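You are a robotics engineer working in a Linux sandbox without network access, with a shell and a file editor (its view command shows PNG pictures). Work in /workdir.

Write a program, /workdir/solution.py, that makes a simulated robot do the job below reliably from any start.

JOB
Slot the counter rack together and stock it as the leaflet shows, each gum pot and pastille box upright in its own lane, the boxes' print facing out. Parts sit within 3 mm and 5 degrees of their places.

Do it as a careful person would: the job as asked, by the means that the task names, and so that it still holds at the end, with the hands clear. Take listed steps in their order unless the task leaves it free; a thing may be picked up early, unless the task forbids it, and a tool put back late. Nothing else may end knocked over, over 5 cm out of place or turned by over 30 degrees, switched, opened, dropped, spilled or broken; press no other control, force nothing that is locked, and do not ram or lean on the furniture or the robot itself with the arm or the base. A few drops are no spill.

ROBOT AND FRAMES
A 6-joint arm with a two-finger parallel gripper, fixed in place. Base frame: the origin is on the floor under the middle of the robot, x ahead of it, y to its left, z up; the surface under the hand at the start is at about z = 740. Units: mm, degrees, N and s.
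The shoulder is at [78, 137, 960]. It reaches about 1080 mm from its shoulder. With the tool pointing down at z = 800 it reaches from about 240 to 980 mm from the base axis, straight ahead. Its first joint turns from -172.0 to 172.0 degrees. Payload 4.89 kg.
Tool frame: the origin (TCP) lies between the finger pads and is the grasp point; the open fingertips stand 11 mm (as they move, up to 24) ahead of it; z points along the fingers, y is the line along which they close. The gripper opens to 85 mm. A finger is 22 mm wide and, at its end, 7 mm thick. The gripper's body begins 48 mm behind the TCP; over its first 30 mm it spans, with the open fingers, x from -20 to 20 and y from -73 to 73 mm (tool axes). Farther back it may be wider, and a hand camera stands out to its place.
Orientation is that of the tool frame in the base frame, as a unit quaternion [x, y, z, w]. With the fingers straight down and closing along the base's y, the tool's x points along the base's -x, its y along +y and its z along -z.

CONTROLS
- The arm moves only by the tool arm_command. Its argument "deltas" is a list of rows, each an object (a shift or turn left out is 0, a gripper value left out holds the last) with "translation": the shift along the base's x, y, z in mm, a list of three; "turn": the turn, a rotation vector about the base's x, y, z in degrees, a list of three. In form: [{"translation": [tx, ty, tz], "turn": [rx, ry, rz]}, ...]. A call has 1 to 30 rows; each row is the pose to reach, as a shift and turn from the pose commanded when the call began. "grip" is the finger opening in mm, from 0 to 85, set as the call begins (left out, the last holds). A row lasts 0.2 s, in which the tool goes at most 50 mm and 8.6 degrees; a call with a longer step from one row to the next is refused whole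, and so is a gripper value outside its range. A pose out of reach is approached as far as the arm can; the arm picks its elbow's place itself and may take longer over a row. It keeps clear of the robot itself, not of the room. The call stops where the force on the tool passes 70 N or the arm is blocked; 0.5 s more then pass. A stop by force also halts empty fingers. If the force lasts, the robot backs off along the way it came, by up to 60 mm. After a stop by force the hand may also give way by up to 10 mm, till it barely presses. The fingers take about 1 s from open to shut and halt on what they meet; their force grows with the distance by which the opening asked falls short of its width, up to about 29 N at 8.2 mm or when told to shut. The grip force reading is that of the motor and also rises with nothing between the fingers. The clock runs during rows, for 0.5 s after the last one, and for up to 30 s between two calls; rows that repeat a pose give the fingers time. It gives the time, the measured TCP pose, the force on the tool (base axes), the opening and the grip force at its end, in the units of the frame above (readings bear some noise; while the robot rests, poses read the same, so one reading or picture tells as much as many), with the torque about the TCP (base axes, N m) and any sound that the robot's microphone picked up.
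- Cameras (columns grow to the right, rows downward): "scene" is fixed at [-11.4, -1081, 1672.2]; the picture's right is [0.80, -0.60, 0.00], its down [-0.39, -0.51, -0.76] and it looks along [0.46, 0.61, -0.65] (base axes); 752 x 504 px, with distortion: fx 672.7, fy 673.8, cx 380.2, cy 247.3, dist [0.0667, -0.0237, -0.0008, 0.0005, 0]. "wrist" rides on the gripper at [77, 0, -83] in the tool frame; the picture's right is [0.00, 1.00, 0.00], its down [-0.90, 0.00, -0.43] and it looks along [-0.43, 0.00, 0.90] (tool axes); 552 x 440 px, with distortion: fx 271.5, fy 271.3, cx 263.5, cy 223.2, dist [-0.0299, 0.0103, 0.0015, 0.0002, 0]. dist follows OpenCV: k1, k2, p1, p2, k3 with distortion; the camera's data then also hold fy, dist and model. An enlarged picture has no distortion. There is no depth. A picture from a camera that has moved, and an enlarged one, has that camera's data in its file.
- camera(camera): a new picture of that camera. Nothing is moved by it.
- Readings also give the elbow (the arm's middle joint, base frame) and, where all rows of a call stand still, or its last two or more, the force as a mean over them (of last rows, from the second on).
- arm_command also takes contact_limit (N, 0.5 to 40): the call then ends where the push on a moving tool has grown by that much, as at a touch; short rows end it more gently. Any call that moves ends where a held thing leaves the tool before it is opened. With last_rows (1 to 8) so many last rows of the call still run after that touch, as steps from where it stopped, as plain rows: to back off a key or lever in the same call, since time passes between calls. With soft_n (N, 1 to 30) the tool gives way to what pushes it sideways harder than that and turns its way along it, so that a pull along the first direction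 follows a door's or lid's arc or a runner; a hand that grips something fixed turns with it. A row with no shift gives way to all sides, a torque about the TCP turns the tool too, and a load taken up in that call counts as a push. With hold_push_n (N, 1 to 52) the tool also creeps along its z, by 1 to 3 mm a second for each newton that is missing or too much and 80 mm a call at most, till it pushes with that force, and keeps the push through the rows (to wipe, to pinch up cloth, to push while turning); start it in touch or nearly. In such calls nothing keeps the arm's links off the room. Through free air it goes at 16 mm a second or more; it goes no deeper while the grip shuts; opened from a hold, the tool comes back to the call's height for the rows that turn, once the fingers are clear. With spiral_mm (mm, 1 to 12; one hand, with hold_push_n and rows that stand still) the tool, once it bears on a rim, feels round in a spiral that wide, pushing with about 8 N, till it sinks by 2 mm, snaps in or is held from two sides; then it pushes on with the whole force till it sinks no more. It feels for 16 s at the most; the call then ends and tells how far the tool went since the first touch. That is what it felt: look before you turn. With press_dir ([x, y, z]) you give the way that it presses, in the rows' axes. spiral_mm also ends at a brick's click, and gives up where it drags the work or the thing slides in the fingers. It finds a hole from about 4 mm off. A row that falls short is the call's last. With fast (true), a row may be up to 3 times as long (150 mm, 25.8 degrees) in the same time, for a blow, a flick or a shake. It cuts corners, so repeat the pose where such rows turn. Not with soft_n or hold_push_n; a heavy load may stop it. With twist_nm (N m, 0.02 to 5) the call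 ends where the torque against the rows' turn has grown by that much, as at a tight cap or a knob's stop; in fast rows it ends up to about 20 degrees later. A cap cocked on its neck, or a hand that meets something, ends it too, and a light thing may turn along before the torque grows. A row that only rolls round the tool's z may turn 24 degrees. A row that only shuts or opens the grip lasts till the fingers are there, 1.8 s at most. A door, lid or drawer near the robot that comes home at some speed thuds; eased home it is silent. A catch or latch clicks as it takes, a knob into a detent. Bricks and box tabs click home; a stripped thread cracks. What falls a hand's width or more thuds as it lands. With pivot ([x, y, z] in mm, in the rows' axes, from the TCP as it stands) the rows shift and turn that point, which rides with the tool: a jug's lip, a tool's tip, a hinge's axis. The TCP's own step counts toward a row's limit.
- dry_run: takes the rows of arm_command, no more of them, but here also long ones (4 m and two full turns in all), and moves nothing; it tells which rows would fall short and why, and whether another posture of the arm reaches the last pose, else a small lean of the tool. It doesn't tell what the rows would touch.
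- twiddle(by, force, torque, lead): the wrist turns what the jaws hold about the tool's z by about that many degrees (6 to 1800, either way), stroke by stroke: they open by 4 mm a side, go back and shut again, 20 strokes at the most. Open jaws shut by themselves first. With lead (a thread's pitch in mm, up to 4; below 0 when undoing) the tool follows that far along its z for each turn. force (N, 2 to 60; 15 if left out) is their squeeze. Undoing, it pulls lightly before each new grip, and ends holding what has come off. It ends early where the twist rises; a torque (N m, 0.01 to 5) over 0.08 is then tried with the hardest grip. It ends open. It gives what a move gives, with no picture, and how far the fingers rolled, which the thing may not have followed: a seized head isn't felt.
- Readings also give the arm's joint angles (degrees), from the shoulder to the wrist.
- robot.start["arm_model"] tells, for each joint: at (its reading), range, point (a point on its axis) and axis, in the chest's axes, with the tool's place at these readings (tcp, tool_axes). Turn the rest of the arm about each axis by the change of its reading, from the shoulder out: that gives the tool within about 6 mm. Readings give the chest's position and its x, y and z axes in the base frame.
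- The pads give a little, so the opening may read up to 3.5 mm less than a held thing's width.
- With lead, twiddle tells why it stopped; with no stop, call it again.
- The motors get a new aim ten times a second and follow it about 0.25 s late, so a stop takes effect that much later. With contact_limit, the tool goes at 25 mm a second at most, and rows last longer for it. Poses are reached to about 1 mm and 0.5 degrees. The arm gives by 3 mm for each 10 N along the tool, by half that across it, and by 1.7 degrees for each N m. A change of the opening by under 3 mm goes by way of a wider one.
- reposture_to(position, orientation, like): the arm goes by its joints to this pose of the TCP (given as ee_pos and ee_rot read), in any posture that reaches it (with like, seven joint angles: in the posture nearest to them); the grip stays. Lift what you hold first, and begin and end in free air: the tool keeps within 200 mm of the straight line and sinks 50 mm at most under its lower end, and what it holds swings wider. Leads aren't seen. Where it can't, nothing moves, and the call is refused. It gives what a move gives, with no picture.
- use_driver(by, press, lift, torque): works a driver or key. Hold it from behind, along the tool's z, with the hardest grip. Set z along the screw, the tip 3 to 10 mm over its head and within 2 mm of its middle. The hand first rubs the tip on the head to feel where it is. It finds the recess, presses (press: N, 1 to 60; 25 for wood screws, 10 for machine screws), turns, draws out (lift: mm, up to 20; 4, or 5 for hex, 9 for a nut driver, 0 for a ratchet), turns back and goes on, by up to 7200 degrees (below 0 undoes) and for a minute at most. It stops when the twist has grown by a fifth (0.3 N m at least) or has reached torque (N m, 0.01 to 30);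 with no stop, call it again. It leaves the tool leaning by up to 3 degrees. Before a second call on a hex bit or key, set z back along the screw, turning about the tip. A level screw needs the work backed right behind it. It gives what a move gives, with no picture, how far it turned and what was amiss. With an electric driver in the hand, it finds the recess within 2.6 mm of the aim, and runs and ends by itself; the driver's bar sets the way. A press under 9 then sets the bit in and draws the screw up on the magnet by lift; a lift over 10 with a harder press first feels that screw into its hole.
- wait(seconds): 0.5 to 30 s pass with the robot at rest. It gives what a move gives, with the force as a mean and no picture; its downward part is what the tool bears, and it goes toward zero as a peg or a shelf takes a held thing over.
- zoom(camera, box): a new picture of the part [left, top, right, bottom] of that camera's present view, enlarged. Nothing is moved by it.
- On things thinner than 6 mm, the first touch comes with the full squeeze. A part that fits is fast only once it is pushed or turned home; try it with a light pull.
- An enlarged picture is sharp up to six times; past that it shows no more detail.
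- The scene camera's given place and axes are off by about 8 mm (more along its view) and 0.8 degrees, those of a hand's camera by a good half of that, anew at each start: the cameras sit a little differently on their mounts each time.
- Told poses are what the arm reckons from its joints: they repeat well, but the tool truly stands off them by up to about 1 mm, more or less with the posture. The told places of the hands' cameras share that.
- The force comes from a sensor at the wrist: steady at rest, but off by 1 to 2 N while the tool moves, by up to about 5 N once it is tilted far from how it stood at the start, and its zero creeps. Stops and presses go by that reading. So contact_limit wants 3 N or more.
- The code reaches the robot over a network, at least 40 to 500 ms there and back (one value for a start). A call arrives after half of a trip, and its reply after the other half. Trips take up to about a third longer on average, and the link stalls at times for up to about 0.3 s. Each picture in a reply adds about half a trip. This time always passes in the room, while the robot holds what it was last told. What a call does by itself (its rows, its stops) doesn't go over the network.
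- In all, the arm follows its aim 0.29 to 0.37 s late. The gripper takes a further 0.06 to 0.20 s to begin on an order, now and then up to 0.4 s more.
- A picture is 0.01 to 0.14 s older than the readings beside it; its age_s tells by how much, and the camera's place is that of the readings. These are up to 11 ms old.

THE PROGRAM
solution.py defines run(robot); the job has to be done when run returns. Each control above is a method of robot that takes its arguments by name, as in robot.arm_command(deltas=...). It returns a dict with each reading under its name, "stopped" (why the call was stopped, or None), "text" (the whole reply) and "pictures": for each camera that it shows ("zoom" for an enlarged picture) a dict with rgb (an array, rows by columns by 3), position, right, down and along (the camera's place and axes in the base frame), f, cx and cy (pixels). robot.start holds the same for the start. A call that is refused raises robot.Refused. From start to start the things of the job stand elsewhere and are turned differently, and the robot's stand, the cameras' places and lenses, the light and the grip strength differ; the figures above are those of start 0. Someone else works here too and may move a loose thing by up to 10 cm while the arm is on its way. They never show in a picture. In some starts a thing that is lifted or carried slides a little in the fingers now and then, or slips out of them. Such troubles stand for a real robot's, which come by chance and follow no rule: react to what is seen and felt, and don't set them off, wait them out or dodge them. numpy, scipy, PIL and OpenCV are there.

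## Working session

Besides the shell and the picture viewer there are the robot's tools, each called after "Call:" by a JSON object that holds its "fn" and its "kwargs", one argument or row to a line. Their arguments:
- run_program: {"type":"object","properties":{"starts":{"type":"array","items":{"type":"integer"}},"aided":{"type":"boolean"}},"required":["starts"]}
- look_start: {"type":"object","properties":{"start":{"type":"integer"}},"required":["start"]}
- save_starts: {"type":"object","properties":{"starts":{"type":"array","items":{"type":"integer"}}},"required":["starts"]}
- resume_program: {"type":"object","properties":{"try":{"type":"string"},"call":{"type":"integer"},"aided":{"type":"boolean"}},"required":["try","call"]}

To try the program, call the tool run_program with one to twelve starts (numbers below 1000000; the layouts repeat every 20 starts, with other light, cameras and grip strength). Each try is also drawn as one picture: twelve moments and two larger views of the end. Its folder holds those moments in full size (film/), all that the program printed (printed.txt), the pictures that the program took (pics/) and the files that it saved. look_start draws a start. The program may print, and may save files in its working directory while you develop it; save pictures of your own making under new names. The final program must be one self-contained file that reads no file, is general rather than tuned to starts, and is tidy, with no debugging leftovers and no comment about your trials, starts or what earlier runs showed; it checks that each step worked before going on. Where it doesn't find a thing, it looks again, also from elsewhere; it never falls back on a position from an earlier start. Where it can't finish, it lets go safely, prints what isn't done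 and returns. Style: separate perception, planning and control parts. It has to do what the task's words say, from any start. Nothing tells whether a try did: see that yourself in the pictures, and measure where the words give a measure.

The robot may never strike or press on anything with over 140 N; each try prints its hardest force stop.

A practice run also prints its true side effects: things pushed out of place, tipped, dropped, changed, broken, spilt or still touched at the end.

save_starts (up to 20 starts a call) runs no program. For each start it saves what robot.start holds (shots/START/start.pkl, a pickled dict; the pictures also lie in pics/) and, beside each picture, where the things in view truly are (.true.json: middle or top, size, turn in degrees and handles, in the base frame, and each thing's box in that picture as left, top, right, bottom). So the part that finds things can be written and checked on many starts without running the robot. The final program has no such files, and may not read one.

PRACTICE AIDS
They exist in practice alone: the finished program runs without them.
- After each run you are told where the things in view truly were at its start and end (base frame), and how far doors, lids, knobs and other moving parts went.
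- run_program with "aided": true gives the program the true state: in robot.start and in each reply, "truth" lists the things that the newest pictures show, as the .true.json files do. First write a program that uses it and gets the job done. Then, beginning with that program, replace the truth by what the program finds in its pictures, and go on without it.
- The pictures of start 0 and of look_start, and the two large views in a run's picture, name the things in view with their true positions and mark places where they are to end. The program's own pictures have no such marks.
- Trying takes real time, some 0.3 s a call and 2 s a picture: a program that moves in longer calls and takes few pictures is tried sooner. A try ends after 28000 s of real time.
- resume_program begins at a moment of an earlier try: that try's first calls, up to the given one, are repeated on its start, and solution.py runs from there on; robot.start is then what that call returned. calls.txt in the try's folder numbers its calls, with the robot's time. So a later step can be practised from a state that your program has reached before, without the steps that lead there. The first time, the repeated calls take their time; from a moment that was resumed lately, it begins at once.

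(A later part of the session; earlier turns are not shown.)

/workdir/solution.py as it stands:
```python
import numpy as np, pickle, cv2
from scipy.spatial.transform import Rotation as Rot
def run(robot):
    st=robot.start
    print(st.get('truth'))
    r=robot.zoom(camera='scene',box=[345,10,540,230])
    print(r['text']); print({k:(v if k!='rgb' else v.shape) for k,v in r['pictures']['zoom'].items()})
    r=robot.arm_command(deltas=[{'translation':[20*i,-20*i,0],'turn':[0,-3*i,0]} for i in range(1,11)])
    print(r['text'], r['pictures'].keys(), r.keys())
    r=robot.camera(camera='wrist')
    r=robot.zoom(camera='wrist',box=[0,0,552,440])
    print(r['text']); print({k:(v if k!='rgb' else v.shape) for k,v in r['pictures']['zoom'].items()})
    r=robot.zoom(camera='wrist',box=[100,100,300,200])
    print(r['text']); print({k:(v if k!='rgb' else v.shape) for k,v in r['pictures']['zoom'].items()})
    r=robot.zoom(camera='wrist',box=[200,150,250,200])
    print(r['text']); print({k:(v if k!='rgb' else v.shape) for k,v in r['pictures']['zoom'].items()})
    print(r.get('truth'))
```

Call:
{"fn": "run_program", "kwargs": {
  "starts": [5],
  "aided": true
}}

```text
start 5: the program ran to its end; ended at 3 s after 6 calls; force stops 0; side effects: none; picture: runs/002_start5/film.png
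truly, at the start (base frame, mm): rack base middle [606.0, -167.0, 761.0], turned 156.0 degrees; side panel middle [626.0, 132.0, 795.0], turned 1.0 degrees; lane divider middle [628.0, 56.0, 778.0], turned 1.0 degrees; lane divider middle [627.0, 94.0, 778.0], turned 1.0 degrees; side panel middle [628.0, 18.0, 795.0], turned 1.0 degrees; price rail middle [756.0, -336.0, 762.0], turned -7.0 degrees; price rail middle [751.0, -374.0, 762.0], turned -7.0 degrees; header board middle [746.0, -412.0, 813.0], turned -7.0 degrees; gum pot middle [870.0, -592.0, 775.0], turned 175.0 degrees; gum pot middle [478.0, -449.0, 775.0], turned -61.0 degrees; gum pot middle [849.0, -516.0, 775.0], turned 31.0 degrees; pastille box middle [840.0, -92.0, 780.0], turned 3.0 degrees; pastille box middle [773.0, 198.0, 780.0], turned -17.0 degrees; pastille box middle [861.0, 47.0, 780.0], turned 97.0 degrees; grooved stand middle [627.0, 75.0, 749.0], turned -89.0 degrees
truly, at the end (base frame, mm): rack base middle [606.0, -167.0, 761.0], turned 156.0 degrees; side panel middle [626.0, 132.0, 795.0], turned 1.0 degrees; lane divider middle [628.0, 56.0, 778.0], turned 1.0 degrees; lane divider middle [627.0, 94.0, 778.0], turned 1.0 degrees; side panel middle [628.0, 18.0, 795.0], turned 1.0 degrees; price rail middle [756.0, -336.0, 762.0], turned -7.0 degrees; price rail middle [751.0, -374.0, 762.0], turned -7.0 degrees; header board middle [746.0, -412.0, 813.0], turned -7.0 degrees; gum pot middle [870.0, -592.0, 775.0], turned 175.0 degrees; gum pot middle [478.0, -449.0, 775.0], turned -61.0 degrees; gum pot middle [849.0, -516.0, 775.0], turned 31.0 degrees; pastille box middle [840.0, -92.0, 780.0], turned 3.0 degrees; pastille box middle [773.0, 198.0, 780.0], turned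 -17.0 degrees; pastille box middle [861.0, 47.0, 780.0], turned 97.0 degrees; grooved stand middle [751.0, -374.0, 749.0], turned -97.0 degrees; leaflet middle [1044.0, -59.0, 873.0], turned -96.0 degrees
ition': array([ 686.7, -221.7, 1097.5]), 'right': array([-0.0032,  1.    ,  0.0022]), 'down': array([5.644e-01, 1.000e-04, 8.255e-01]), 'along': array([ 0.8255,  0.0039, -0.5644]), 'f': 2385.6, 'cx': 615.4, 'cy': 647.2, 'age_s': 0.041, 'rgb': (443, 552, 3)}
[{'name': 'rack base', 'centre': [606.0, -167.0, 761.0], 'size': [236.0, 148.0, 43.0], 'yaw': 156.0, 'tilt': 0, 'foot_top_z': [740.0, 783.0]}, {'name': 'side panel', 'centre': [626.0, 132.0, 795.0], 'size': [130.0, 5.0, 94.0], 'yaw': 1.0, 'tilt': 0, 'foot_top_z': [748.0, 842.0]}, {'name': 'lane divider', 'centre': [628.0, 56.0, 778.0], 'size': [130.0, 5.0, 61.0], 'yaw': 1.0, 'tilt': 0, 'foot_top_z': [748.0, 809.0]}, {'name': 'lane divider', 'centre': [627.0, 94.0, 778.0], 'size': [130.0, 5.0, 61.0], 'yaw': 1.0, 'tilt': 0, 'foot_top_z': [748.0, 809.0]}, {'name': 'side panel', 'centre': [628.0, 18.0, 795.0], 'size': [130.0, 5.0, 94.0], 'yaw': 1.0, 'tilt': 0, 'foot_top_z': [748.0, 842.0]}, {'name': 'price rail', 'centre': [756.0, -336.0, 762.0], 'size': [224.0, 5.0, 28.0], 'yaw': -7.0, 'tilt': 0, 'foot_top_z': [748.0, 776.0]}, {'name': 'price rail', 'centre': [751.0, -374.0, 762.0], 'size': [224.0, 5.0, 28.0], 'yaw': -7.0, 'tilt': 0, 'foot_top_z': [748.0, 776.0]}, {'name': 'header board', 'centre': [746.0, -412.0, 813.0], 'size': [224.0, 5.0, 130.0], 'yaw': -7.0, 'tilt': 0, 'foot_top_z': [748.0, 878.0]}, {'name': 'gum pot', 'centre': [870.0, -592.0, 775.0], 'size': [40.0, 40.0, 70.0], 'yaw': 175.0, 'tilt': 0, 'foot_top_z': [740.0, 810.0]}, {'name': 'gum pot', 'centre': [478.0, -449.0, 775.0], 'size': [40.0, 40.0, 70.0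], 'yaw': -61.0, 'tilt': 0, 'foot_top_z': [740.0, 810.0]}, {'name': 'gum pot', 'centre': [849.0, -516.0, 775.0], 'size': [40.0, 40.0, 70.0], 'yaw': 31.0, 'tilt': 0, 'foot_top_z': [740.0, 810.0]}, {'name': 'pastille box', 'centre': [840.0, -92.0, 780.0], 'size': [46.0, 32.0, 80.0], 'yaw': 3.0, 'tilt': 0, 'foot_top_z': [740.0, 820.0]}, {'name': 'pastille box', 'centre': [773.0, 198.0, 780.0], 'size': [46.0, 32.0, 80.0], 'yaw': -17.0, 'tilt': 0, 'foot_top_z': [740.0, 820.0]}, {'name': 'pastille box', 'centre': [861.0, 47.0, 780.0], 'size': [46.0, 32.0, 80.0], 'yaw': 97.0, 'tilt': 0, 'foot_top_z': [740.0, 820.0]}, {'name': 'grooved stand', 'centre': [751.0, -374.0, 749.0], 'size': [120.0, 150.0, 18.0], 'yaw': -97.0, 'tilt': 0, 'foot_top_z': [740.0, 758.0]}, {'name': 'leaflet', 'centre': [1044.0, -59.0, 873.0], 'size': [420.0, 193.0, 265.0], 'yaw': -96.0, 'tilt': 0, 'foot_top_z': [740.0, 1005.0]}]
```

```bash
cd /workdir; ls -R runs/002_start5; cut -c1-600 runs/002_start5/printed.txt; cat runs/002_start5/calls.txt | cut -c1-200
```

```text
runs/002_start5:
calls.txt
film
film.png
pics
printed.txt
solution.py

runs/002_start5/film:
00_0s.png
01_0s.png
02_0s.png
03_0s.png
04_0s.png
05_0s.png
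06_3s.png
07_3s.png
08_3s.png
09_3s.png
10_3s.png
11_3s.png

runs/002_start5/pics:
000_scene.json
000_scene.png
000_wrist.json
000_wrist.png
001_zoom.json
001_zoom.png
003_wrist.json
003_wrist.png
004_zoom.json
004_zoom.png
005_zoom.json
005_zoom.png
006_zoom.json
006_zoom.png
[{'name': 'rack base', 'centre': [606.0, -167.0, 761.0], 'size': [236.0, 148.0, 43.0], 'yaw': 156.0, 'tilt': 0, 'foot_top_z': [740.0, 783.0]}, {'name': 'side panel', 'centre': [626.0, 132.0, 795.0], 'size': [130.0, 5.0, 94.0], 'yaw': 1.0, 'tilt': 0, 'foot_top_z': [748.0, 842.0]}, {'name': 'lane divider', 'centre': [628.0, 56.0, 778.0], 'size': [130.0, 5.0, 61.0], 'yaw': 1.0, 'tilt': 0, 'foot_top_z': [748.0, 809.0]}, {'name': 'lane divider', 'centre': [627.0, 94.0, 778.0], 'size': [130.0, 5.0, 61.0], 'yaw': 1.0, 'tilt': 0, 'foot_top_z': [748.0, 809.0]}, {'name': 'side panel', 'centre': [628.0, 
2.31 times; it has an f, cx and cy of its own
{'position': array([  -7. , -686.9, 1512. ]), 'right': array([ 0.5879, -0.8089,  0.    ]), 'down': array([-0.5158, -0.3749, -0.7703]), 'along': array([ 0.6231,  0.4529, -0.6377]), 'f': 1513.2, 'cx': 232.5, 'cy': 543.1, 'age_s': 0.055, 'rgb': (503, 752, 3)}
clock: 2.9
ee_pos: [794.8, -221.1, 1064.7]
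ee_rot: [-0.002, 0.966, 0.001, 0.259]
ft_force: [1.1, 0.1, 1.6]
ft_torque: [-0.05, 0.29, 0.01]
grip_width: 85.1
finger_force: 0.0
joint angles: [-31.7, 24.3, 0.0, 83.1, 133.4, 74.6, -28.3]
elbow: [212.0, -86.1, 1346.9]
joints allow a turn about the tool's z of: [200.0, -140.0]
chest position: [0.3, -0.1, 960.0]
chest axes: [[1.0, -0.0001, -0.0001], [0.0001, 1.0, 0.0], [0.0001, 0.0, 1.0]] dict_keys([]) dict_keys(['stopped', 'text', 'clock', 'ee_pos', 'ee_rot', 'ft_force', 'ft_torque', 'grip_width', 'finger_force', 'joint angles', 'elbow', "joints allow a turn about the tool's z of", 'chest position', 'chest axes', 'truth', 'pictures'])
0.98 times; it has an f, cx and cy of its own
{'position': array([ 686.8, -221.8, 1097.6]), 'right': array([-0.0033,  1.    ,  0.0023]), 'down': array([ 0.565 , -0.    ,  0.8252]), 'along': array([ 0.8252,  0.0041, -0.565 ]), 'f': 265.3, 'cx': 263.8, 'cy': 225.8, 'age_s': 0.03, 'rgb': (443, 552, 3)}
2.72 times; it has an f, cx and cy of its own
{'position': array([ 686.7, -221.7, 1097.5]), 'right': array([-0.0032,  1.    ,  0.0023]), 'down': array([ 0.5647, -0.    ,  0.8254]), 'along': array([ 0.8254,  0.004 , -0.5647]), 'f': 738.5, 'cx': 451.9, 'cy': 423.6, 'age_s': 0.041, 'rgb': (443, 552, 3)}
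8.79 times; it has an f, cx and cy of its own
{'position': array([ 686.7, -221.7, 1097.5]), 'right': array([-0.0032,  1.    ,  0.0022]), 'down': array([5.644e-01, 1.000e-04, 8.255e-01]), 'along': array([ 0.8255,  0.0039, -0.5644]), 'f': 2385.6, 'cx': 615.4, 'cy': 647.2, 'age_s': 0.041, 'rgb': (443, 552, 3)}
[{'name': 'rack base', 'centre': [606.0, -167.0, 761.0], 'size': [236.0, 148.0, 43.0], 'yaw': 156.0, 'tilt': 0, 'foot_top_z': [740.0, 783.0]}, {'name': 'side panel', 'centre': [626.0, 132.0, 795.0], 'size': [130.0, 5.0, 94.0], 'yaw': 1.0, 'tilt': 0, 'foot_top_z': [748.0, 842.0]}, {'name': 'lane divider', 'centre': [628.0, 56.0, 778.0], 'size': [130.0, 5.0, 61.0], 'yaw': 1.0, 'tilt': 0, 'foot_top_z': [748.0, 809.0]}, {'name': 'lane divider', 'centre': [627.0, 94.0, 778.0], 'size': [130.0, 5.0, 61.0], 'yaw': 1.0, 'tilt': 0, 'foot_top_z': [748.0, 809.0]}, {'name': 'side panel', 'centre': [628.0, 
1 0.1 s zoom
2 2.9 s arm_command
3 3.0 s camera
4 3.1 s zoom
5 3.2 s zoom
6 3.3 s zoom
```

```bash
cd /workdir; cat > mont.py <<'EOF'
import sys,cv2,numpy as np
def mont(ims,out,cols=3,size=None):
    ims=[cv2.imread(i) if isinstance(i,str) else i for i in ims]
    if size: ims=[cv2.resize(i,(size,int(i.shape[0]*size/i.shape[1])),interpolation=cv2.INTER_AREA) for i in ims]
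    h=max(i.shape[0] for i in ims); w=max(i.shape[1] for i in ims)
    rows=(len(ims)+cols-1)//cols
    M=np.zeros((rows*h,min(cols,len(ims))*w,3),np.uint8)
    for k,i in enumerate(ims): M[k//cols*h:k//cols*h+i.shape[0],k%cols*w:k%cols*w+i.shape[1]]=i
    cv2.imwrite(out,M)
if __name__=='__main__':
    mont(sys.argv[3:],'/workdir/pics/m.png',int(sys.argv[1]),int(sys.argv[2]))
EOF
python3 mont.py 2 0 runs/002_start5/pics/00[1356]*.png
```

```text
(no output)
```

View /workdir/pics/m.png

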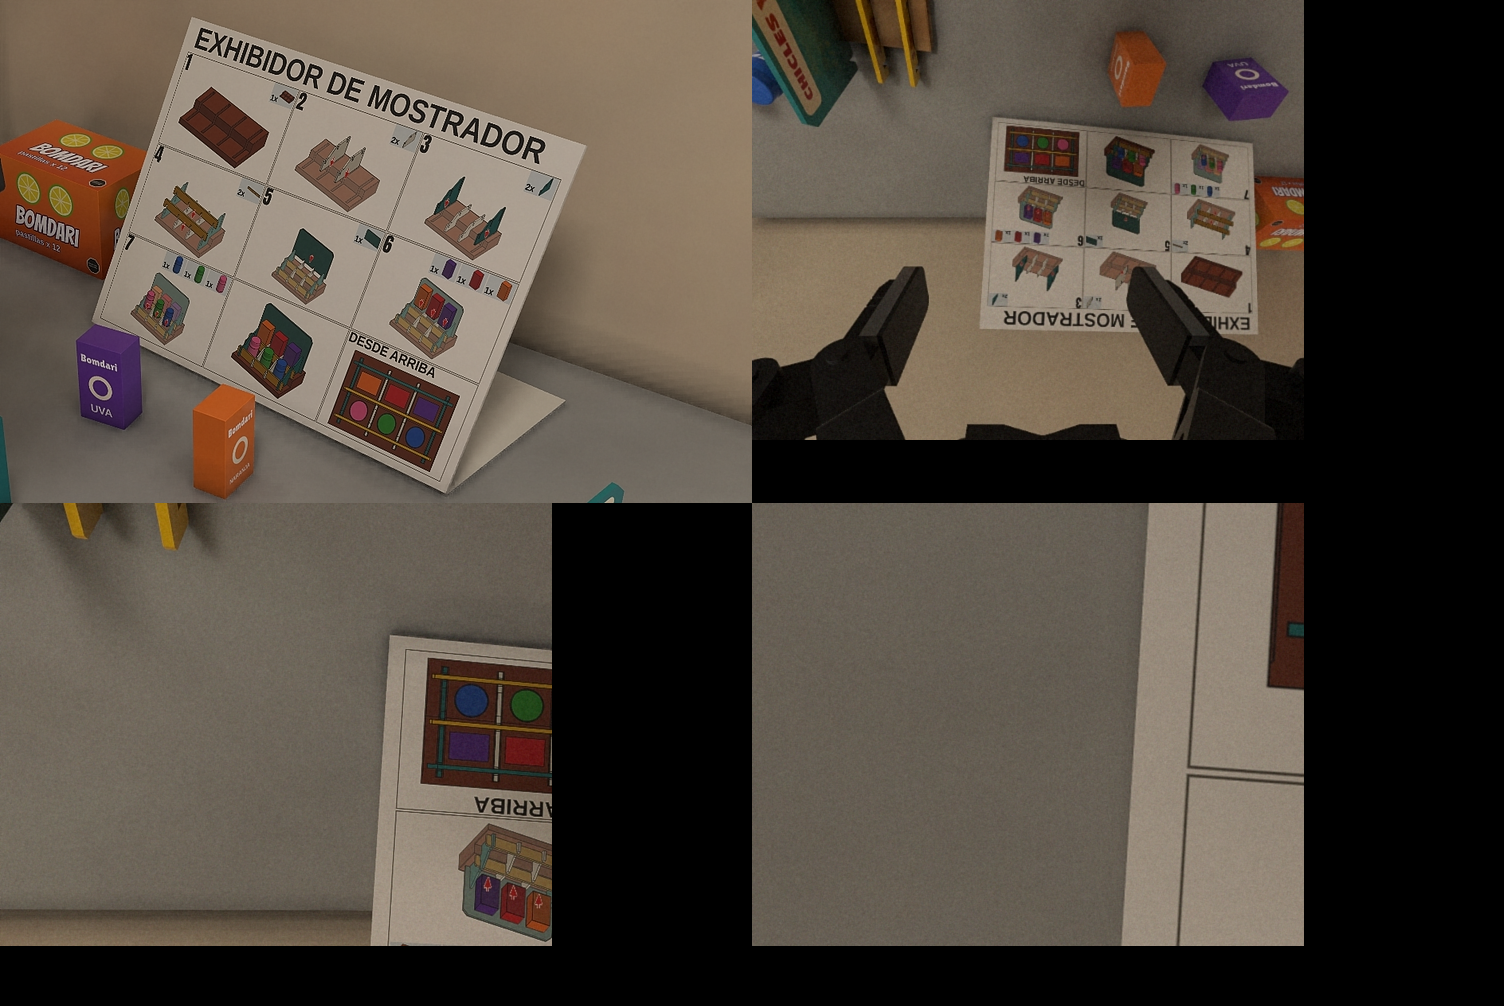

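```bash
cd /workdir; cat > devlib.py <<'EOF'
import numpy as np, pickle, cv2
from scipy.spatial.transform import Rotation as Rot
DOWN=np.diag([-1.,1,-1])
def Rz(d): return Rot.from_euler('z',d,degrees=True).as_matrix()
def Ry(d): return Rot.from_euler('y',d,degrees=True).as_matrix()
def Rx(d): return Rot.from_euler('x',d,degrees=True).as_matrix()
CAMP=np.array([77,0,-83.]); CAMA=np.array([-0.4295,0,0.9031])
class Arm:
    def __init__(s,robot):
        s.r=robot; s.last=robot.start
        s.p=np.array(s.last['ee_pos']); s.R=Rot.from_quat(s.last['ee_rot']).as_matrix(); s.log=[]
    def move(s,p=None,R=None,step=45,ang=8,**kw):
        p=s.p if p is None else np.array(p,float); R=s.R if R is None else R
        d=p-s.p; w=Rot.from_matrix(R@s.R.T).as_rotvec(degrees=True)
        n=int(max(1,np.ceil(np.linalg.norm(d)/step),np.ceil(np.linalg.norm(w)/ang)))
        n=min(n,30)
        s.last=s.r.arm_command(deltas=[{'translation':list(d*i/n),'turn':list(w*i/n)} for i in range(1,n+1)],**kw)
        s.p,s.R=p,R
        l=s.last
        print('move',np.round(p,1),kw,'->',l['clock'],l['ee_pos'],l['ft_force'],l['ft_torque'],l['grip_width'],l['finger_force'],l['stopped'],l['joint angles'][-1])
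        return l
    def aim(s,target,yaw,tilt,dist):
        R=Rz(yaw)@Ry(-tilt)@DOWN
        c=np.array(target)-dist*(R@CAMA)
        return c-R@CAMP,R
    def zoom(s,pts,tag=''):
        w=s.r.start['pictures']['wrist']
        c=s.p+s.R@CAMP; M=s.R@np.array([[0,1,0],[-.9031,0,-.4295],CAMA]).T
        q=(np.array(pts)-c)@M; uv=q[:,:2]/q[:,2:]*271.5+[263.5,223.2]
        a=np.maximum(uv.min(0),0); b=np.minimum(uv.max(0),[552,440])
        return s.zbox([int(a[0]),int(a[1]),int(b[0]),int(b[1])],tag)
    def zbox(s,box,tag='',camera='wrist'):
        r=s.r.zoom(camera=camera,box=box)
        p=dict(r['pictures']['zoom']); p['tag']=tag; p['ee']=(s.last['ee_pos'],s.last['ee_rot'],s.last['grip_width']); p['box']=box; s.log.append(p)
        return p
    def save(s): pickle.dump(s.log,open('log.pkl','wb'))
def boxpts(c,size,yaw):
    return np.array([np.array(c)+Rz(yaw)@(np.array(size)*[i,j,k]/2) for i in(-1,1) for j in (-1,1) for k in (-1,1)])
EOF
cat devlib.py > solution.py; cat >> solution.py <<'EOF'
def run(robot):
    a=Arm(robot)
    p0=a.p.copy()
    a.move(p0+[200,-100,0],Ry(-40)@DOWN)
    robot.camera(camera='wrist')
    # leaflet cells
    c=np.array([1044.,-59,873]); ex=Rz(-96)@[1,0,0]; ey=Rz(-96)@[0,0.45,0.89]
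    c=c-Rz(-96)@[0,25,0]
    for j in (1,0,-1):
        for i in (-1,0,1):
            m=c+ex*i*134+ey*(j*84-16)
            a.zoom([m+ex*u*68+ey*v*45 for u in(-1,1) for v in (-1,1)],'leaf')
    a.move(p0,DOWN)
    for yaw,tilt in ((0,-25),(90,10),(-90,10),(0,10)):
        a.move(*a.aim([606,-167,761],yaw*0.5,tilt,400))
        a.move(*a.aim([606,-167,761],yaw,tilt,350))
        a.zoom(boxpts([606,-167,761],[246,158,43],156),'base')
    for yaw,tilt in ((0,-25),(90,20),(-90,20),(0,10)):
        a.move(*a.aim([627,75,795],yaw*.5,tilt,400))
        a.move(*a.aim([627,75,795],yaw,tilt,330))
        a.zoom(boxpts([627,75,795],[140,165,110],1),'panels')
    for yaw,tilt in ((0,-25),(90,20),(-90,20),(0,10)):
        a.move(*a.aim([751,-374,810],yaw*.5,tilt,420))
        a.move(*a.aim([751,-374,810],yaw,tilt,350))
        a.zoom(boxpts([751,-374,810],[234,125,140],-7),'rails')
    a.save()
EOF
```

```text
(no output)
```

Call:
{"fn": "run_program", "kwargs": {
  "starts": [5],
  "aided": true
}}

```text
start 5: the program ran to its end; ended at 61 s after 48 calls; force stops 0; side effects: none; picture: runs/003_start5/film.png
truly, at the start (base frame, mm): rack base middle [606.0, -167.0, 761.0], turned 156.0 degrees; side panel middle [626.0, 132.0, 795.0], turned 1.0 degrees; lane divider middle [628.0, 56.0, 778.0], turned 1.0 degrees; lane divider middle [627.0, 94.0, 778.0], turned 1.0 degrees; side panel middle [628.0, 18.0, 795.0], turned 1.0 degrees; price rail middle [756.0, -336.0, 762.0], turned -7.0 degrees; price rail middle [751.0, -374.0, 762.0], turned -7.0 degrees; header board middle [746.0, -412.0, 813.0], turned -7.0 degrees; gum pot middle [870.0, -592.0, 775.0], turned 175.0 degrees; gum pot middle [478.0, -449.0, 775.0], turned -61.0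 degrees; gum pot middle [849.0, -516.0, 775.0], turned 31.0 degrees; pastille box middle [840.0, -92.0, 780.0], turned 3.0 degrees; pastille box middle [773.0, 198.0, 780.0], turned -17.0 degrees; pastille box middle [861.0, 47.0, 780.0], turned 97.0 degrees; grooved stand middle [627.0, 75.0, 749.0], turned -89.0 degrees
truly, at the end (base frame, mm): rack base middle [606.0, -167.0, 761.0], turned 156.0 degrees; side panel middle [626.0, 132.0, 795.0], turned 1.0 degrees; lane divider middle [628.0, 56.0, 778.0], turned 1.0 degrees; lane divider middle [627.0, 94.0, 778.0], turned 1.0 degrees; side panel middle [628.0, 18.0, 795.0], turned 1.0 degrees; price rail middle [756.0, -336.0, 762.0], turned -7.0 degrees; price rail middle [751.0, -374.0, 762.0], turned -7.0 degrees; header board middle [746.0, -412.0, 813.0], turned -7.0 degrees; gum pot middle [870.0, -592.0, 775.0], turned 175.0 degrees; gum pot middle [478.0, -449.0, 775.0], turned -61.0 degrees; gum pot middle [849.0, -516.0, 775.0], turned 31.0 degrees; pastille box middle [840.0, -92.0, 780.0], turned 3.0 degrees; pastille box middle [773.0, 198.0, 780.0], turned -17.0 degrees; pastille box middle [861.0, 47.0, 780.0], turned 97.0 degrees; grooved stand middle [751.0, -374.0, 749.0], turned -97.0 degrees
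1, 0.03] 85.1 0.0 None -95.8
move [ 606.  -279.7  977.8] {} -> 11.8 [606.3, -279.4, 977.7] [0.3, 0.4, 0.5] [-0.09, 0.05, 0.02] 85.1 0.1 None -133.0
move [ 505.8  -66.8 1018.6] {} -> 16.1 [505.4, -67.4, 1019.0] [1.0, 0.4, 0.7] [-0.05, 0.13, -0.03] 85.1 0.0 None 20.9
move [606.  -54.3 977.8] {} -> 18.0 [606.0, -54.7, 977.9] [0.3, -0.3, -0.5] [0.01, 0.02, 0.01] 85.1 0.0 None 74.3
move [ 464.3 -167.  1018.6] {} -> 21.2 [464.6, -166.9, 1018.3] [1.6, 0.7, 0.4] [-0.11, 0.25, -0.01] 85.1 0.0 None -43.9
move [ 493.3 -167.   977.8] {} -> 22.4 [493.1, -166.9, 977.6] [0.8, 0.4, 0.8] [-0.09, 0.14, 0.02] 85.1 0.1 None -40.9
move [ 658.7   75.  1087.2] {} -> 24.8 [658.5, 75.5, 1087.4] [-0.1, -0.5, -0.3] [0.07, 0.0, -0.05] 85.1 0.0 None -4.2
move [ 659.2   75.  1017.2] {} -> 26.0 [659.1, 74.6, 1017.1] [0.2, -0.4, -0.1] [0.06, 0.01, -0.03] 85.1 0.1 None -4.4
move [ 496.7  -55.3 1024. ] {} -> 28.4 [496.8, -55.4, 1024.2] [1.5, -0.4, 1.3] [0.0, 0.28, 0.09] 85.1 0.1 None -81.4
move [627.  -59.4 974.9] {} -> 30.4 [626.9, -59.1, 974.6] [0.0, -0.2, 1.3] [-0.05, 0.02, 0.03] 85.1 0.0 None -118.6
move [ 496.7  205.3 1024. ] {} -> 34.8 [497.1, 205.3, 1024.0] [1.3, -0.2, 0.1] [0.02, 0.17, -0.05] 85.1 0.1 None 61.7
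move [627.  209.4 974.9] {} -> 36.8 [626.7, 209.1, 974.7] [0.4, 0.1, 0.0] [-0.03, 0.02, -0.02] 85.1 0.0 None 106.2
move [ 485.3   75.  1052.6] {} -> 40.0 [485.8, 75.2, 1052.6] [1.3, 0.7, 0.9] [-0.11, 0.23, -0.02] 85.1 0.1 None -9.0
move [525.9  75.  995.5] {} -> 41.2 [526.1, 75.0, 995.6] [1.4, 0.0, 1.0] [-0.02, 0.19, 0.03] 85.1 0.0 None -8.0
move [ 782.5 -374.  1122.2] {} -> 44.4 [741.7, -303.9, 1101.0] [-0.1, 0.1, 0.3] [-0.01, -0.04, 0.0] 85.1 0.1 None -29.9
move [ 783.1 -374.  1052.2] {} -> 45.6 [741.0, -303.0, 1031.6] [0.1, -0.1, 0.3] [0.0, -0.02, 0.0] 85.1 0.1 None -29.9
move [ 610.6 -514.4 1053.1] {} -> 48.2 [569.3, -444.3, 1032.6] [1.3, -0.4, 0.9] [0.0, 0.25, 0.1] 85.1 0.0 None -108.2
move [ 751.  -522.6 1003.9] {} -> 50.1 [710.2, -452.1, 983.9] [0.3, -0.1, 1.8] [-0.1, 0.06, 0.05] 85.1 0.0 None -142.2
move [ 610.6 -233.6 1053.1] {} -> 54.4 [569.2, -163.0, 1033.0] [1.7, -0.3, 1.1] [0.08, 0.25, -0.05] 85.1 0.1 None 14.3
move [ 751.  -225.4 1003.9] {} -> 56.4 [709.3, -154.4, 982.8] [0.5, 0.1, -0.5] [-0.05, 0.06, -0.04] 85.1 0.1 None 71.9
move [ 597.7 -374.  1083.8] {} -> 59.8 [556.4, -303.9, 1063.9] [1.4, 0.2, 0.9] [-0.05, 0.25, 0.01] 85.1 0.0 None -48.7
move [ 638.3 -374.  1026.8] {} -> 61.0 [597.7, -303.3, 1006.4] [1.0, 0.3, 1.4] [-0.07, 0.18, 0.01] 85.1 0.0 None -45.3
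```

```bash
cd /workdir; python3 -c "
import pickle,cv2
from mont import mont
L=pickle.load(open('runs/003_start5/log.pkl','rb'))
mont([p['rgb'][::-1,::-1,::-1] for p in L[:9]],'pics/m0.png')
mont([cv2.convertScaleAbs(p['rgb'][::-1,::-1,::-1],alpha=1.4) for p in L[9:]],'pics/m1.png',4)
"
```

```text
(no output)
```

View /workdir/pics/m0.png

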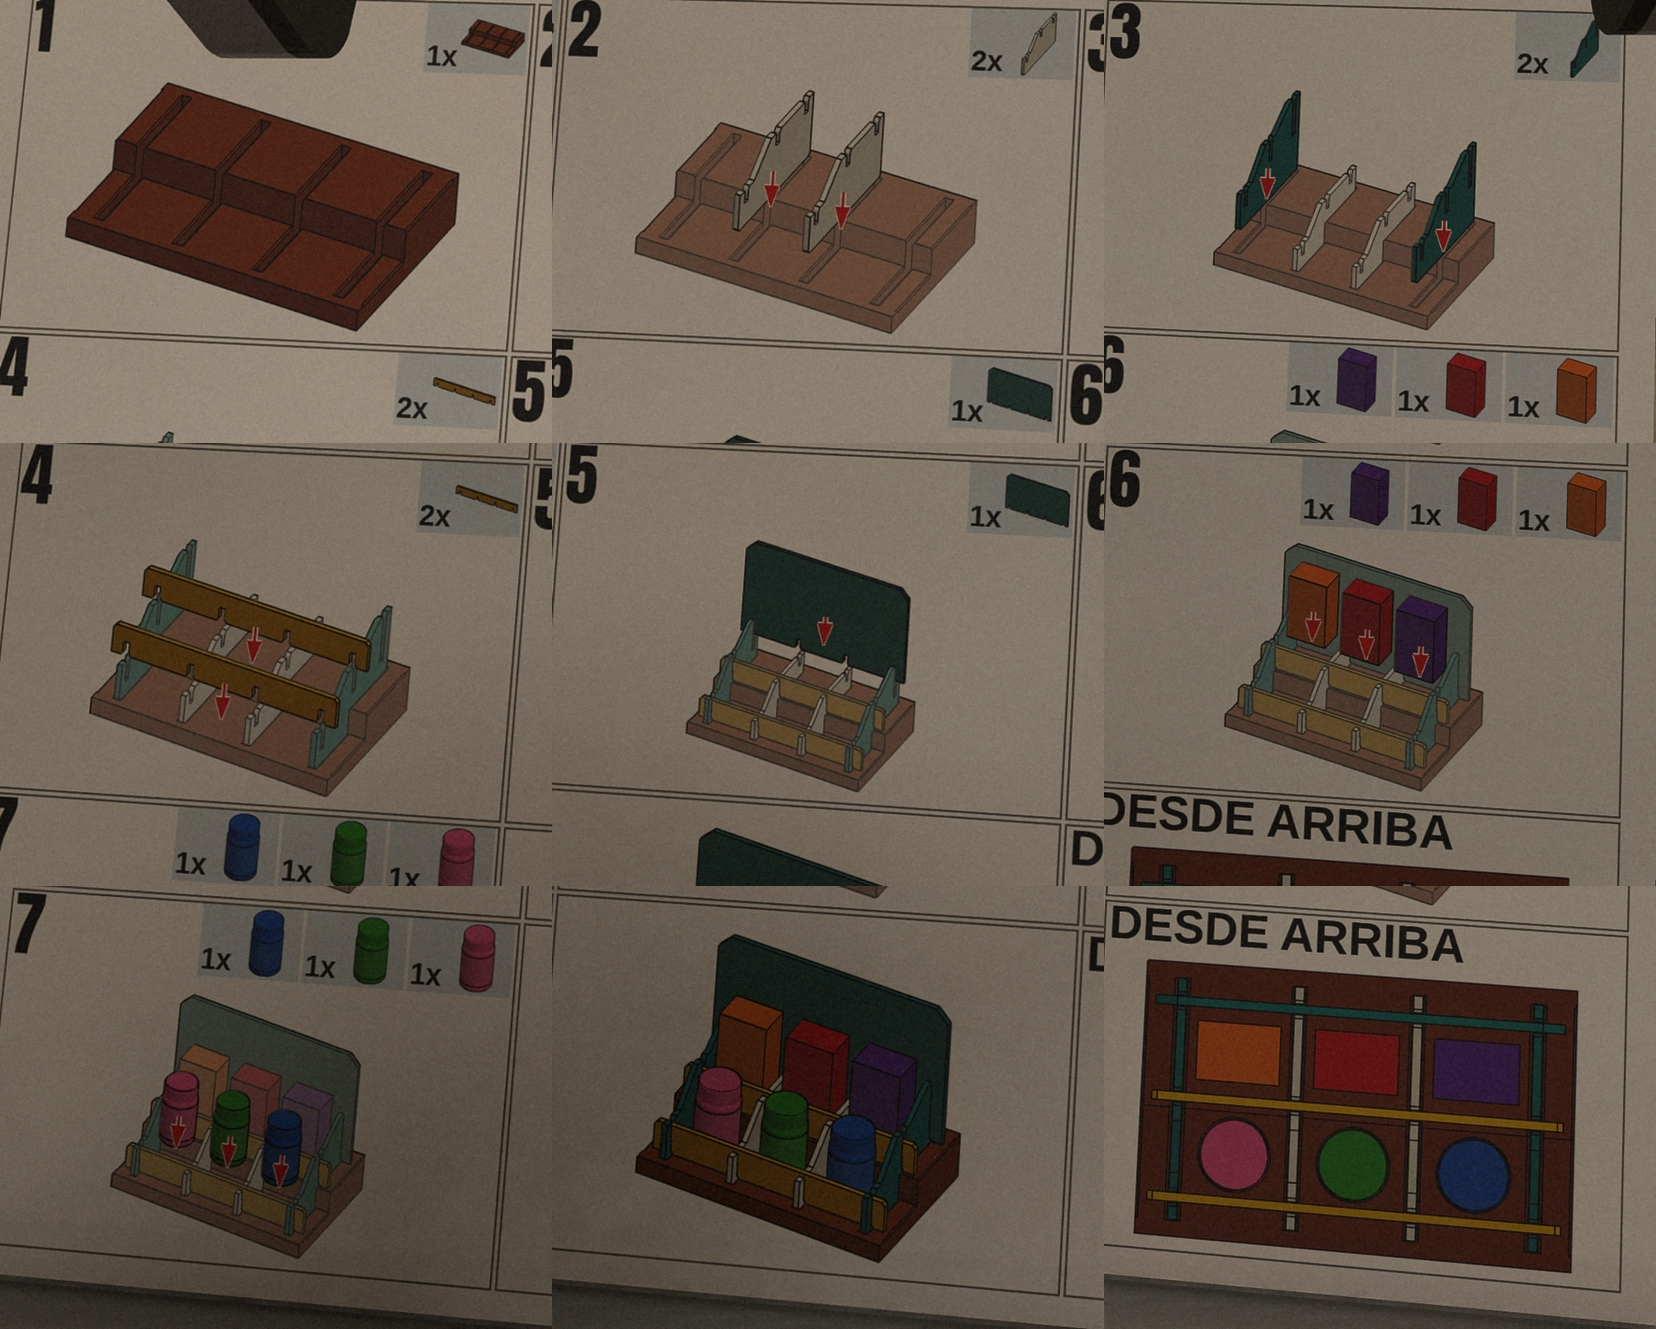

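View /workdir/pics/m1.png

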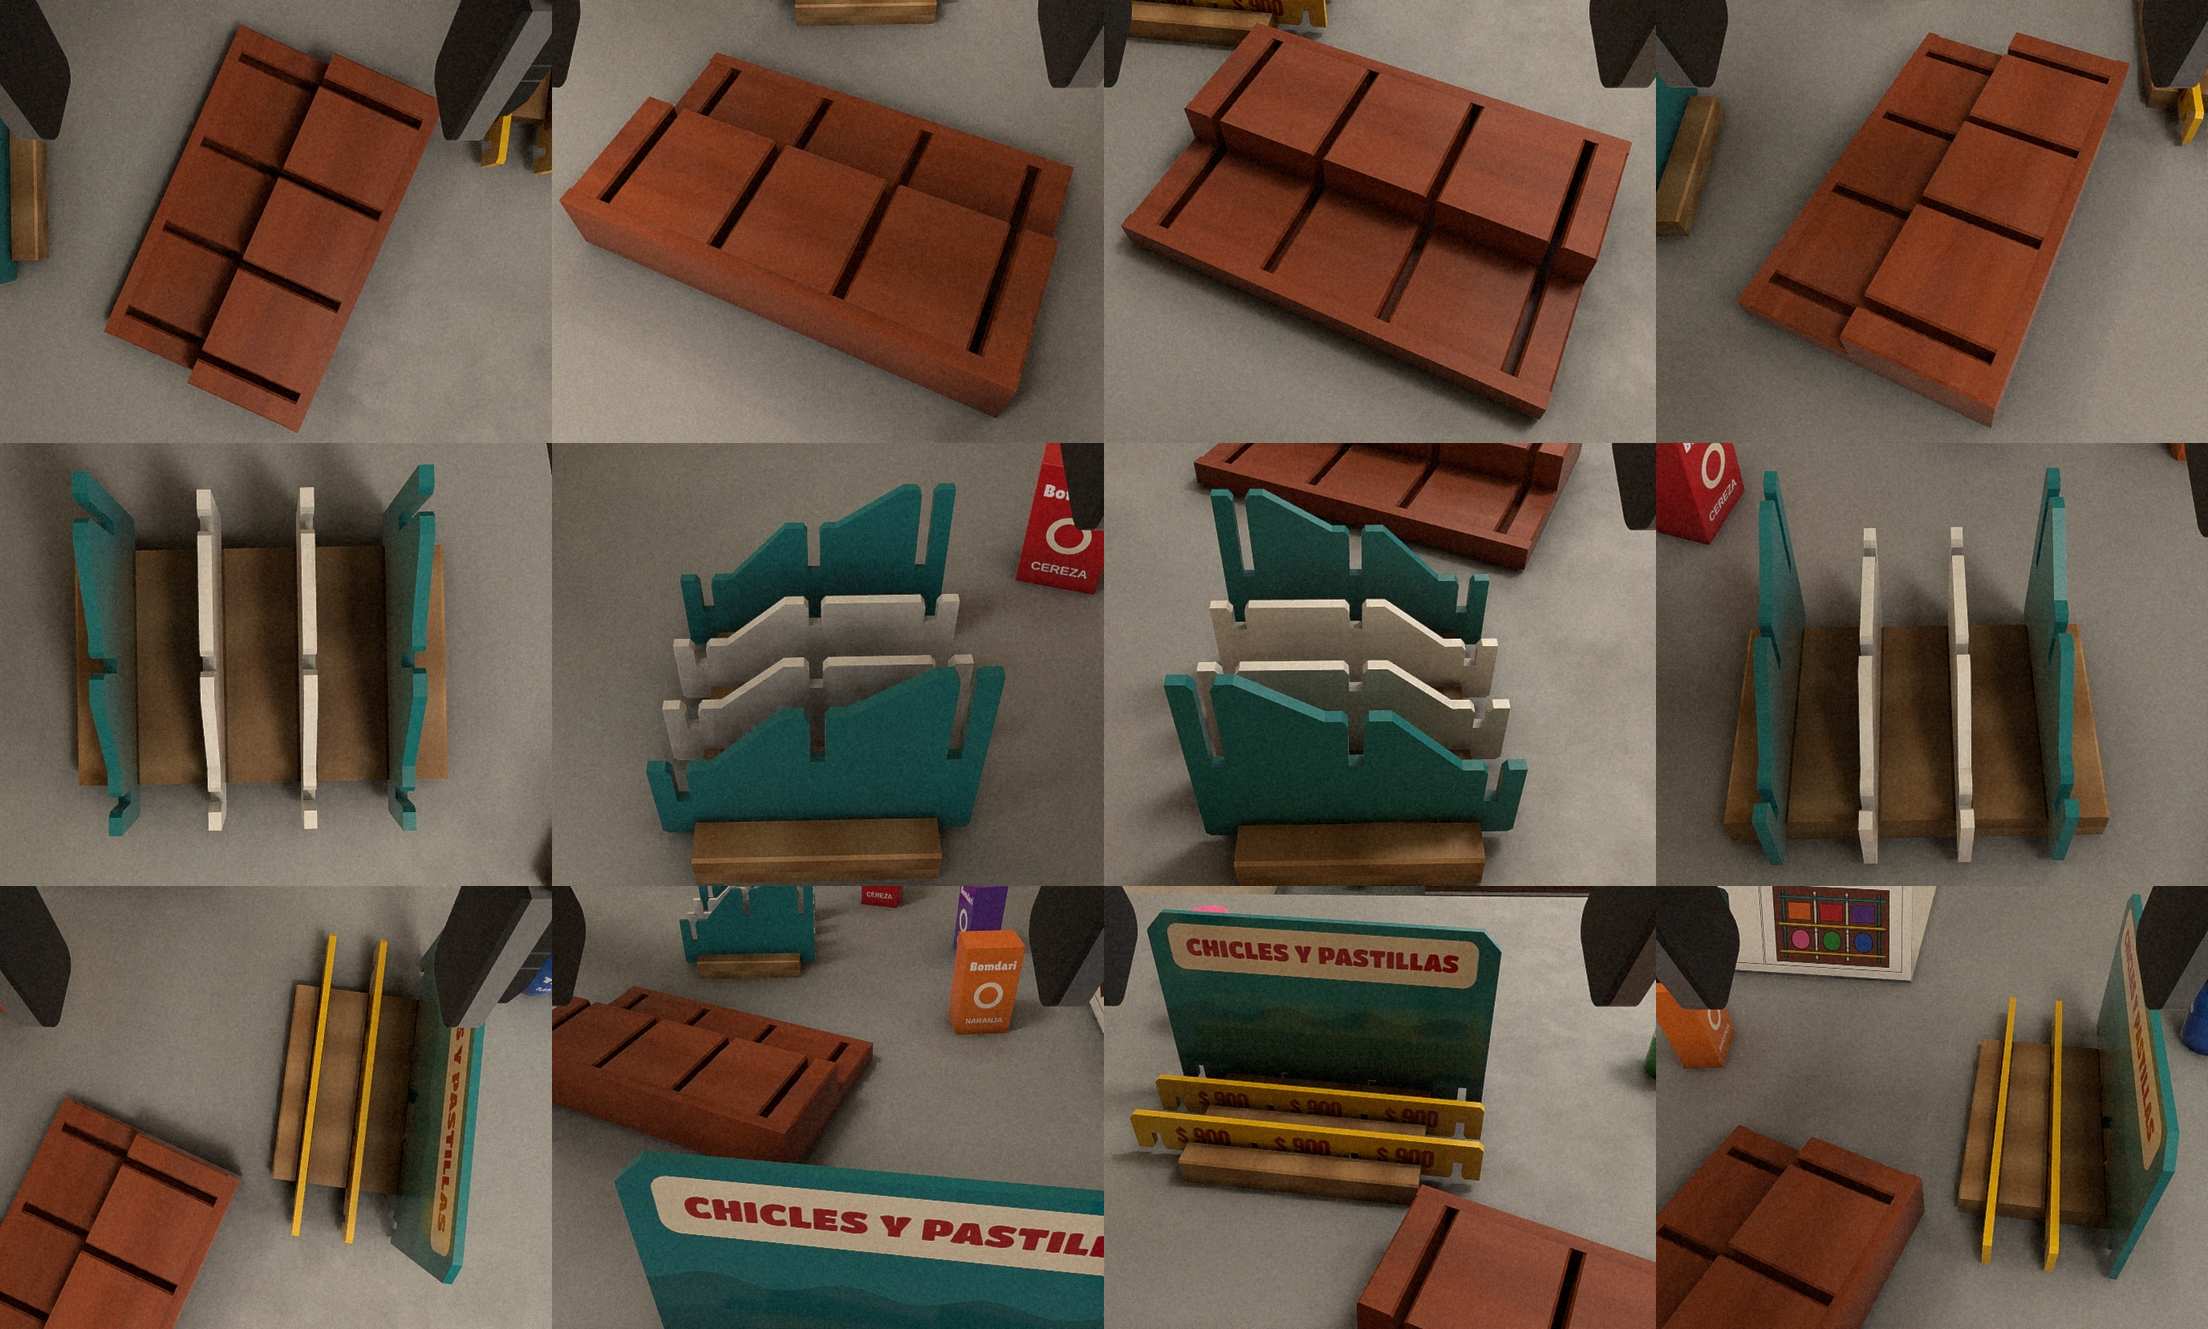

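```bash
cd /workdir
python3 -c "
import pickle,numpy as np
from scipy.spatial.transform import Rotation as Rot
for i in range(0,20,2):
    s=pickle.load(open(f'shots/{i}/start.pkl','rb')); w=s['pictures']['wrist']; R=Rot.from_quat(s['ee_rot']).as_matrix()
    print(np.round(R.T@(w['position']-s['ee_pos']),1),np.round(R.T@w['right'],4),np.round(R.T@w['along'],4),w['cx'],w['cy'],w['fy'],w['dist'][0])
"
cat devlib.py > solution.py; cat >> solution.py <<'EOF'
def szoom(a,pt,half,tag):
    s=a.r.start['pictures']['scene']; q=np.array(pt)-s['position']; z=q@s['along']
    u=q@s['right']/z*s['f']+s['cx']; v=q@s['down']/z*s['f']+s['cy']; h=half/z*s['f']
    return a.zbox([int(max(0,u-h)),int(max(0,v-h)),int(min(752,u+h)),int(min(504,v+h))],tag,'scene')
def run(robot):
    a=Arm(robot)
    s=robot.start['pictures']['scene']
    P=np.array([470,-300,860.]); d=s['position']-P; az=np.degrees(np.arctan2(-d[1],-d[0])); el=np.degrees(np.arctan2(d[2],np.hypot(*d[:2])))
    R=Rz(az)@Ry(el)@DOWN
    a.move(P+[0,0,80],DOWN)
    for g in (85,40,20,0):
        a.move(grip=g); robot.wait(seconds=1)
        a.zbox([0,0,552,440],'full%d'%g)
        a.zbox([60,230,276,400],'fl%d'%g) if g>30 else 0
        a.zbox([270,230,486,400],'fr%d'%g) if g>30 else a.zbox([170,200,386,400],'fm%d'%g)
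    a.move(P,R)
    for g in (0,20,50,85):
        a.move(grip=g); robot.wait(seconds=1)
        szoom(a,P-R[:,2]*70,115,'g%d'%g)
    a.move(P,R@Rz(-90),grip=20)
    szoom(a,P-R[:,2]*70,115,'gside')
    a.move(P+[0,0,100],DOWN)
    for i in range(6): a.move(a.p+[0,0.3,0])
    for i in range(3): a.move(R=Rz(0.2)@a.R); print(a.last['ee_rot'])
    print(robot.wait(seconds=1)['text'])
    a.save()
EOF
```

```text
[ 77.2  -0.4 -82.8] [0.0012 1.     0.    ] [-4.295e-01  6.000e-04  9.031e-01] 263.5 223.2 271.3 -0.0299
[ 76.6  -0.2 -83.1] [-0.0017  1.      0.0014] [-0.43   -0.002   0.9028] 263.5 223.2 271.3 -0.0299
[ 76.9  -0.2 -82.7] [-0.0016  1.     -0.0011] [-4.302e-01  3.000e-04  9.027e-01] 263.5 223.2 271.3 -0.0299
[ 76.9  -0.2 -82.8] [-4.e-04  1.e+00  4.e-04] [-4.314e-01 -6.000e-04  9.021e-01] 263.5 223.2 271.3 -0.0299
[ 76.8   0.5 -82.7] [-6.e-04  1.e+00 -8.e-04] [-4.294e-01  4.000e-04  9.032e-01] 263.5 223.2 271.3 -0.0299
[ 77.1  -0.2 -82.7] [1.e-04 1.e+00 0.e+00] [-4.300e-01  1.000e-04  9.028e-01] 263.5 223.2 271.3 -0.0299
[ 77.    0.2 -82.8] [1.3e-03 1.0e+00 1.0e-04] [-4.300e-01  5.000e-04  9.029e-01] 263.5 223.2 271.3 -0.0299
[ 77.1   0.2 -83. ] [-0.0016  1.      0.0022] [-0.4318 -0.0027  0.902 ] 263.5 223.2 271.3 -0.0299
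[ 76.6  -0.1 -83. ] [4.e-04 1.e+00 5.e-04] [-4.297e-01 -3.000e-04  9.029e-01] 263.5 223.2 271.3 -0.0299
[ 76.7   0.2 -82.5] [-6.e-04  1.e+00 -4.e-04] [-4.297e-01  1.000e-04  9.030e-01] 263.5 223.2 271.3 -0.0299
```

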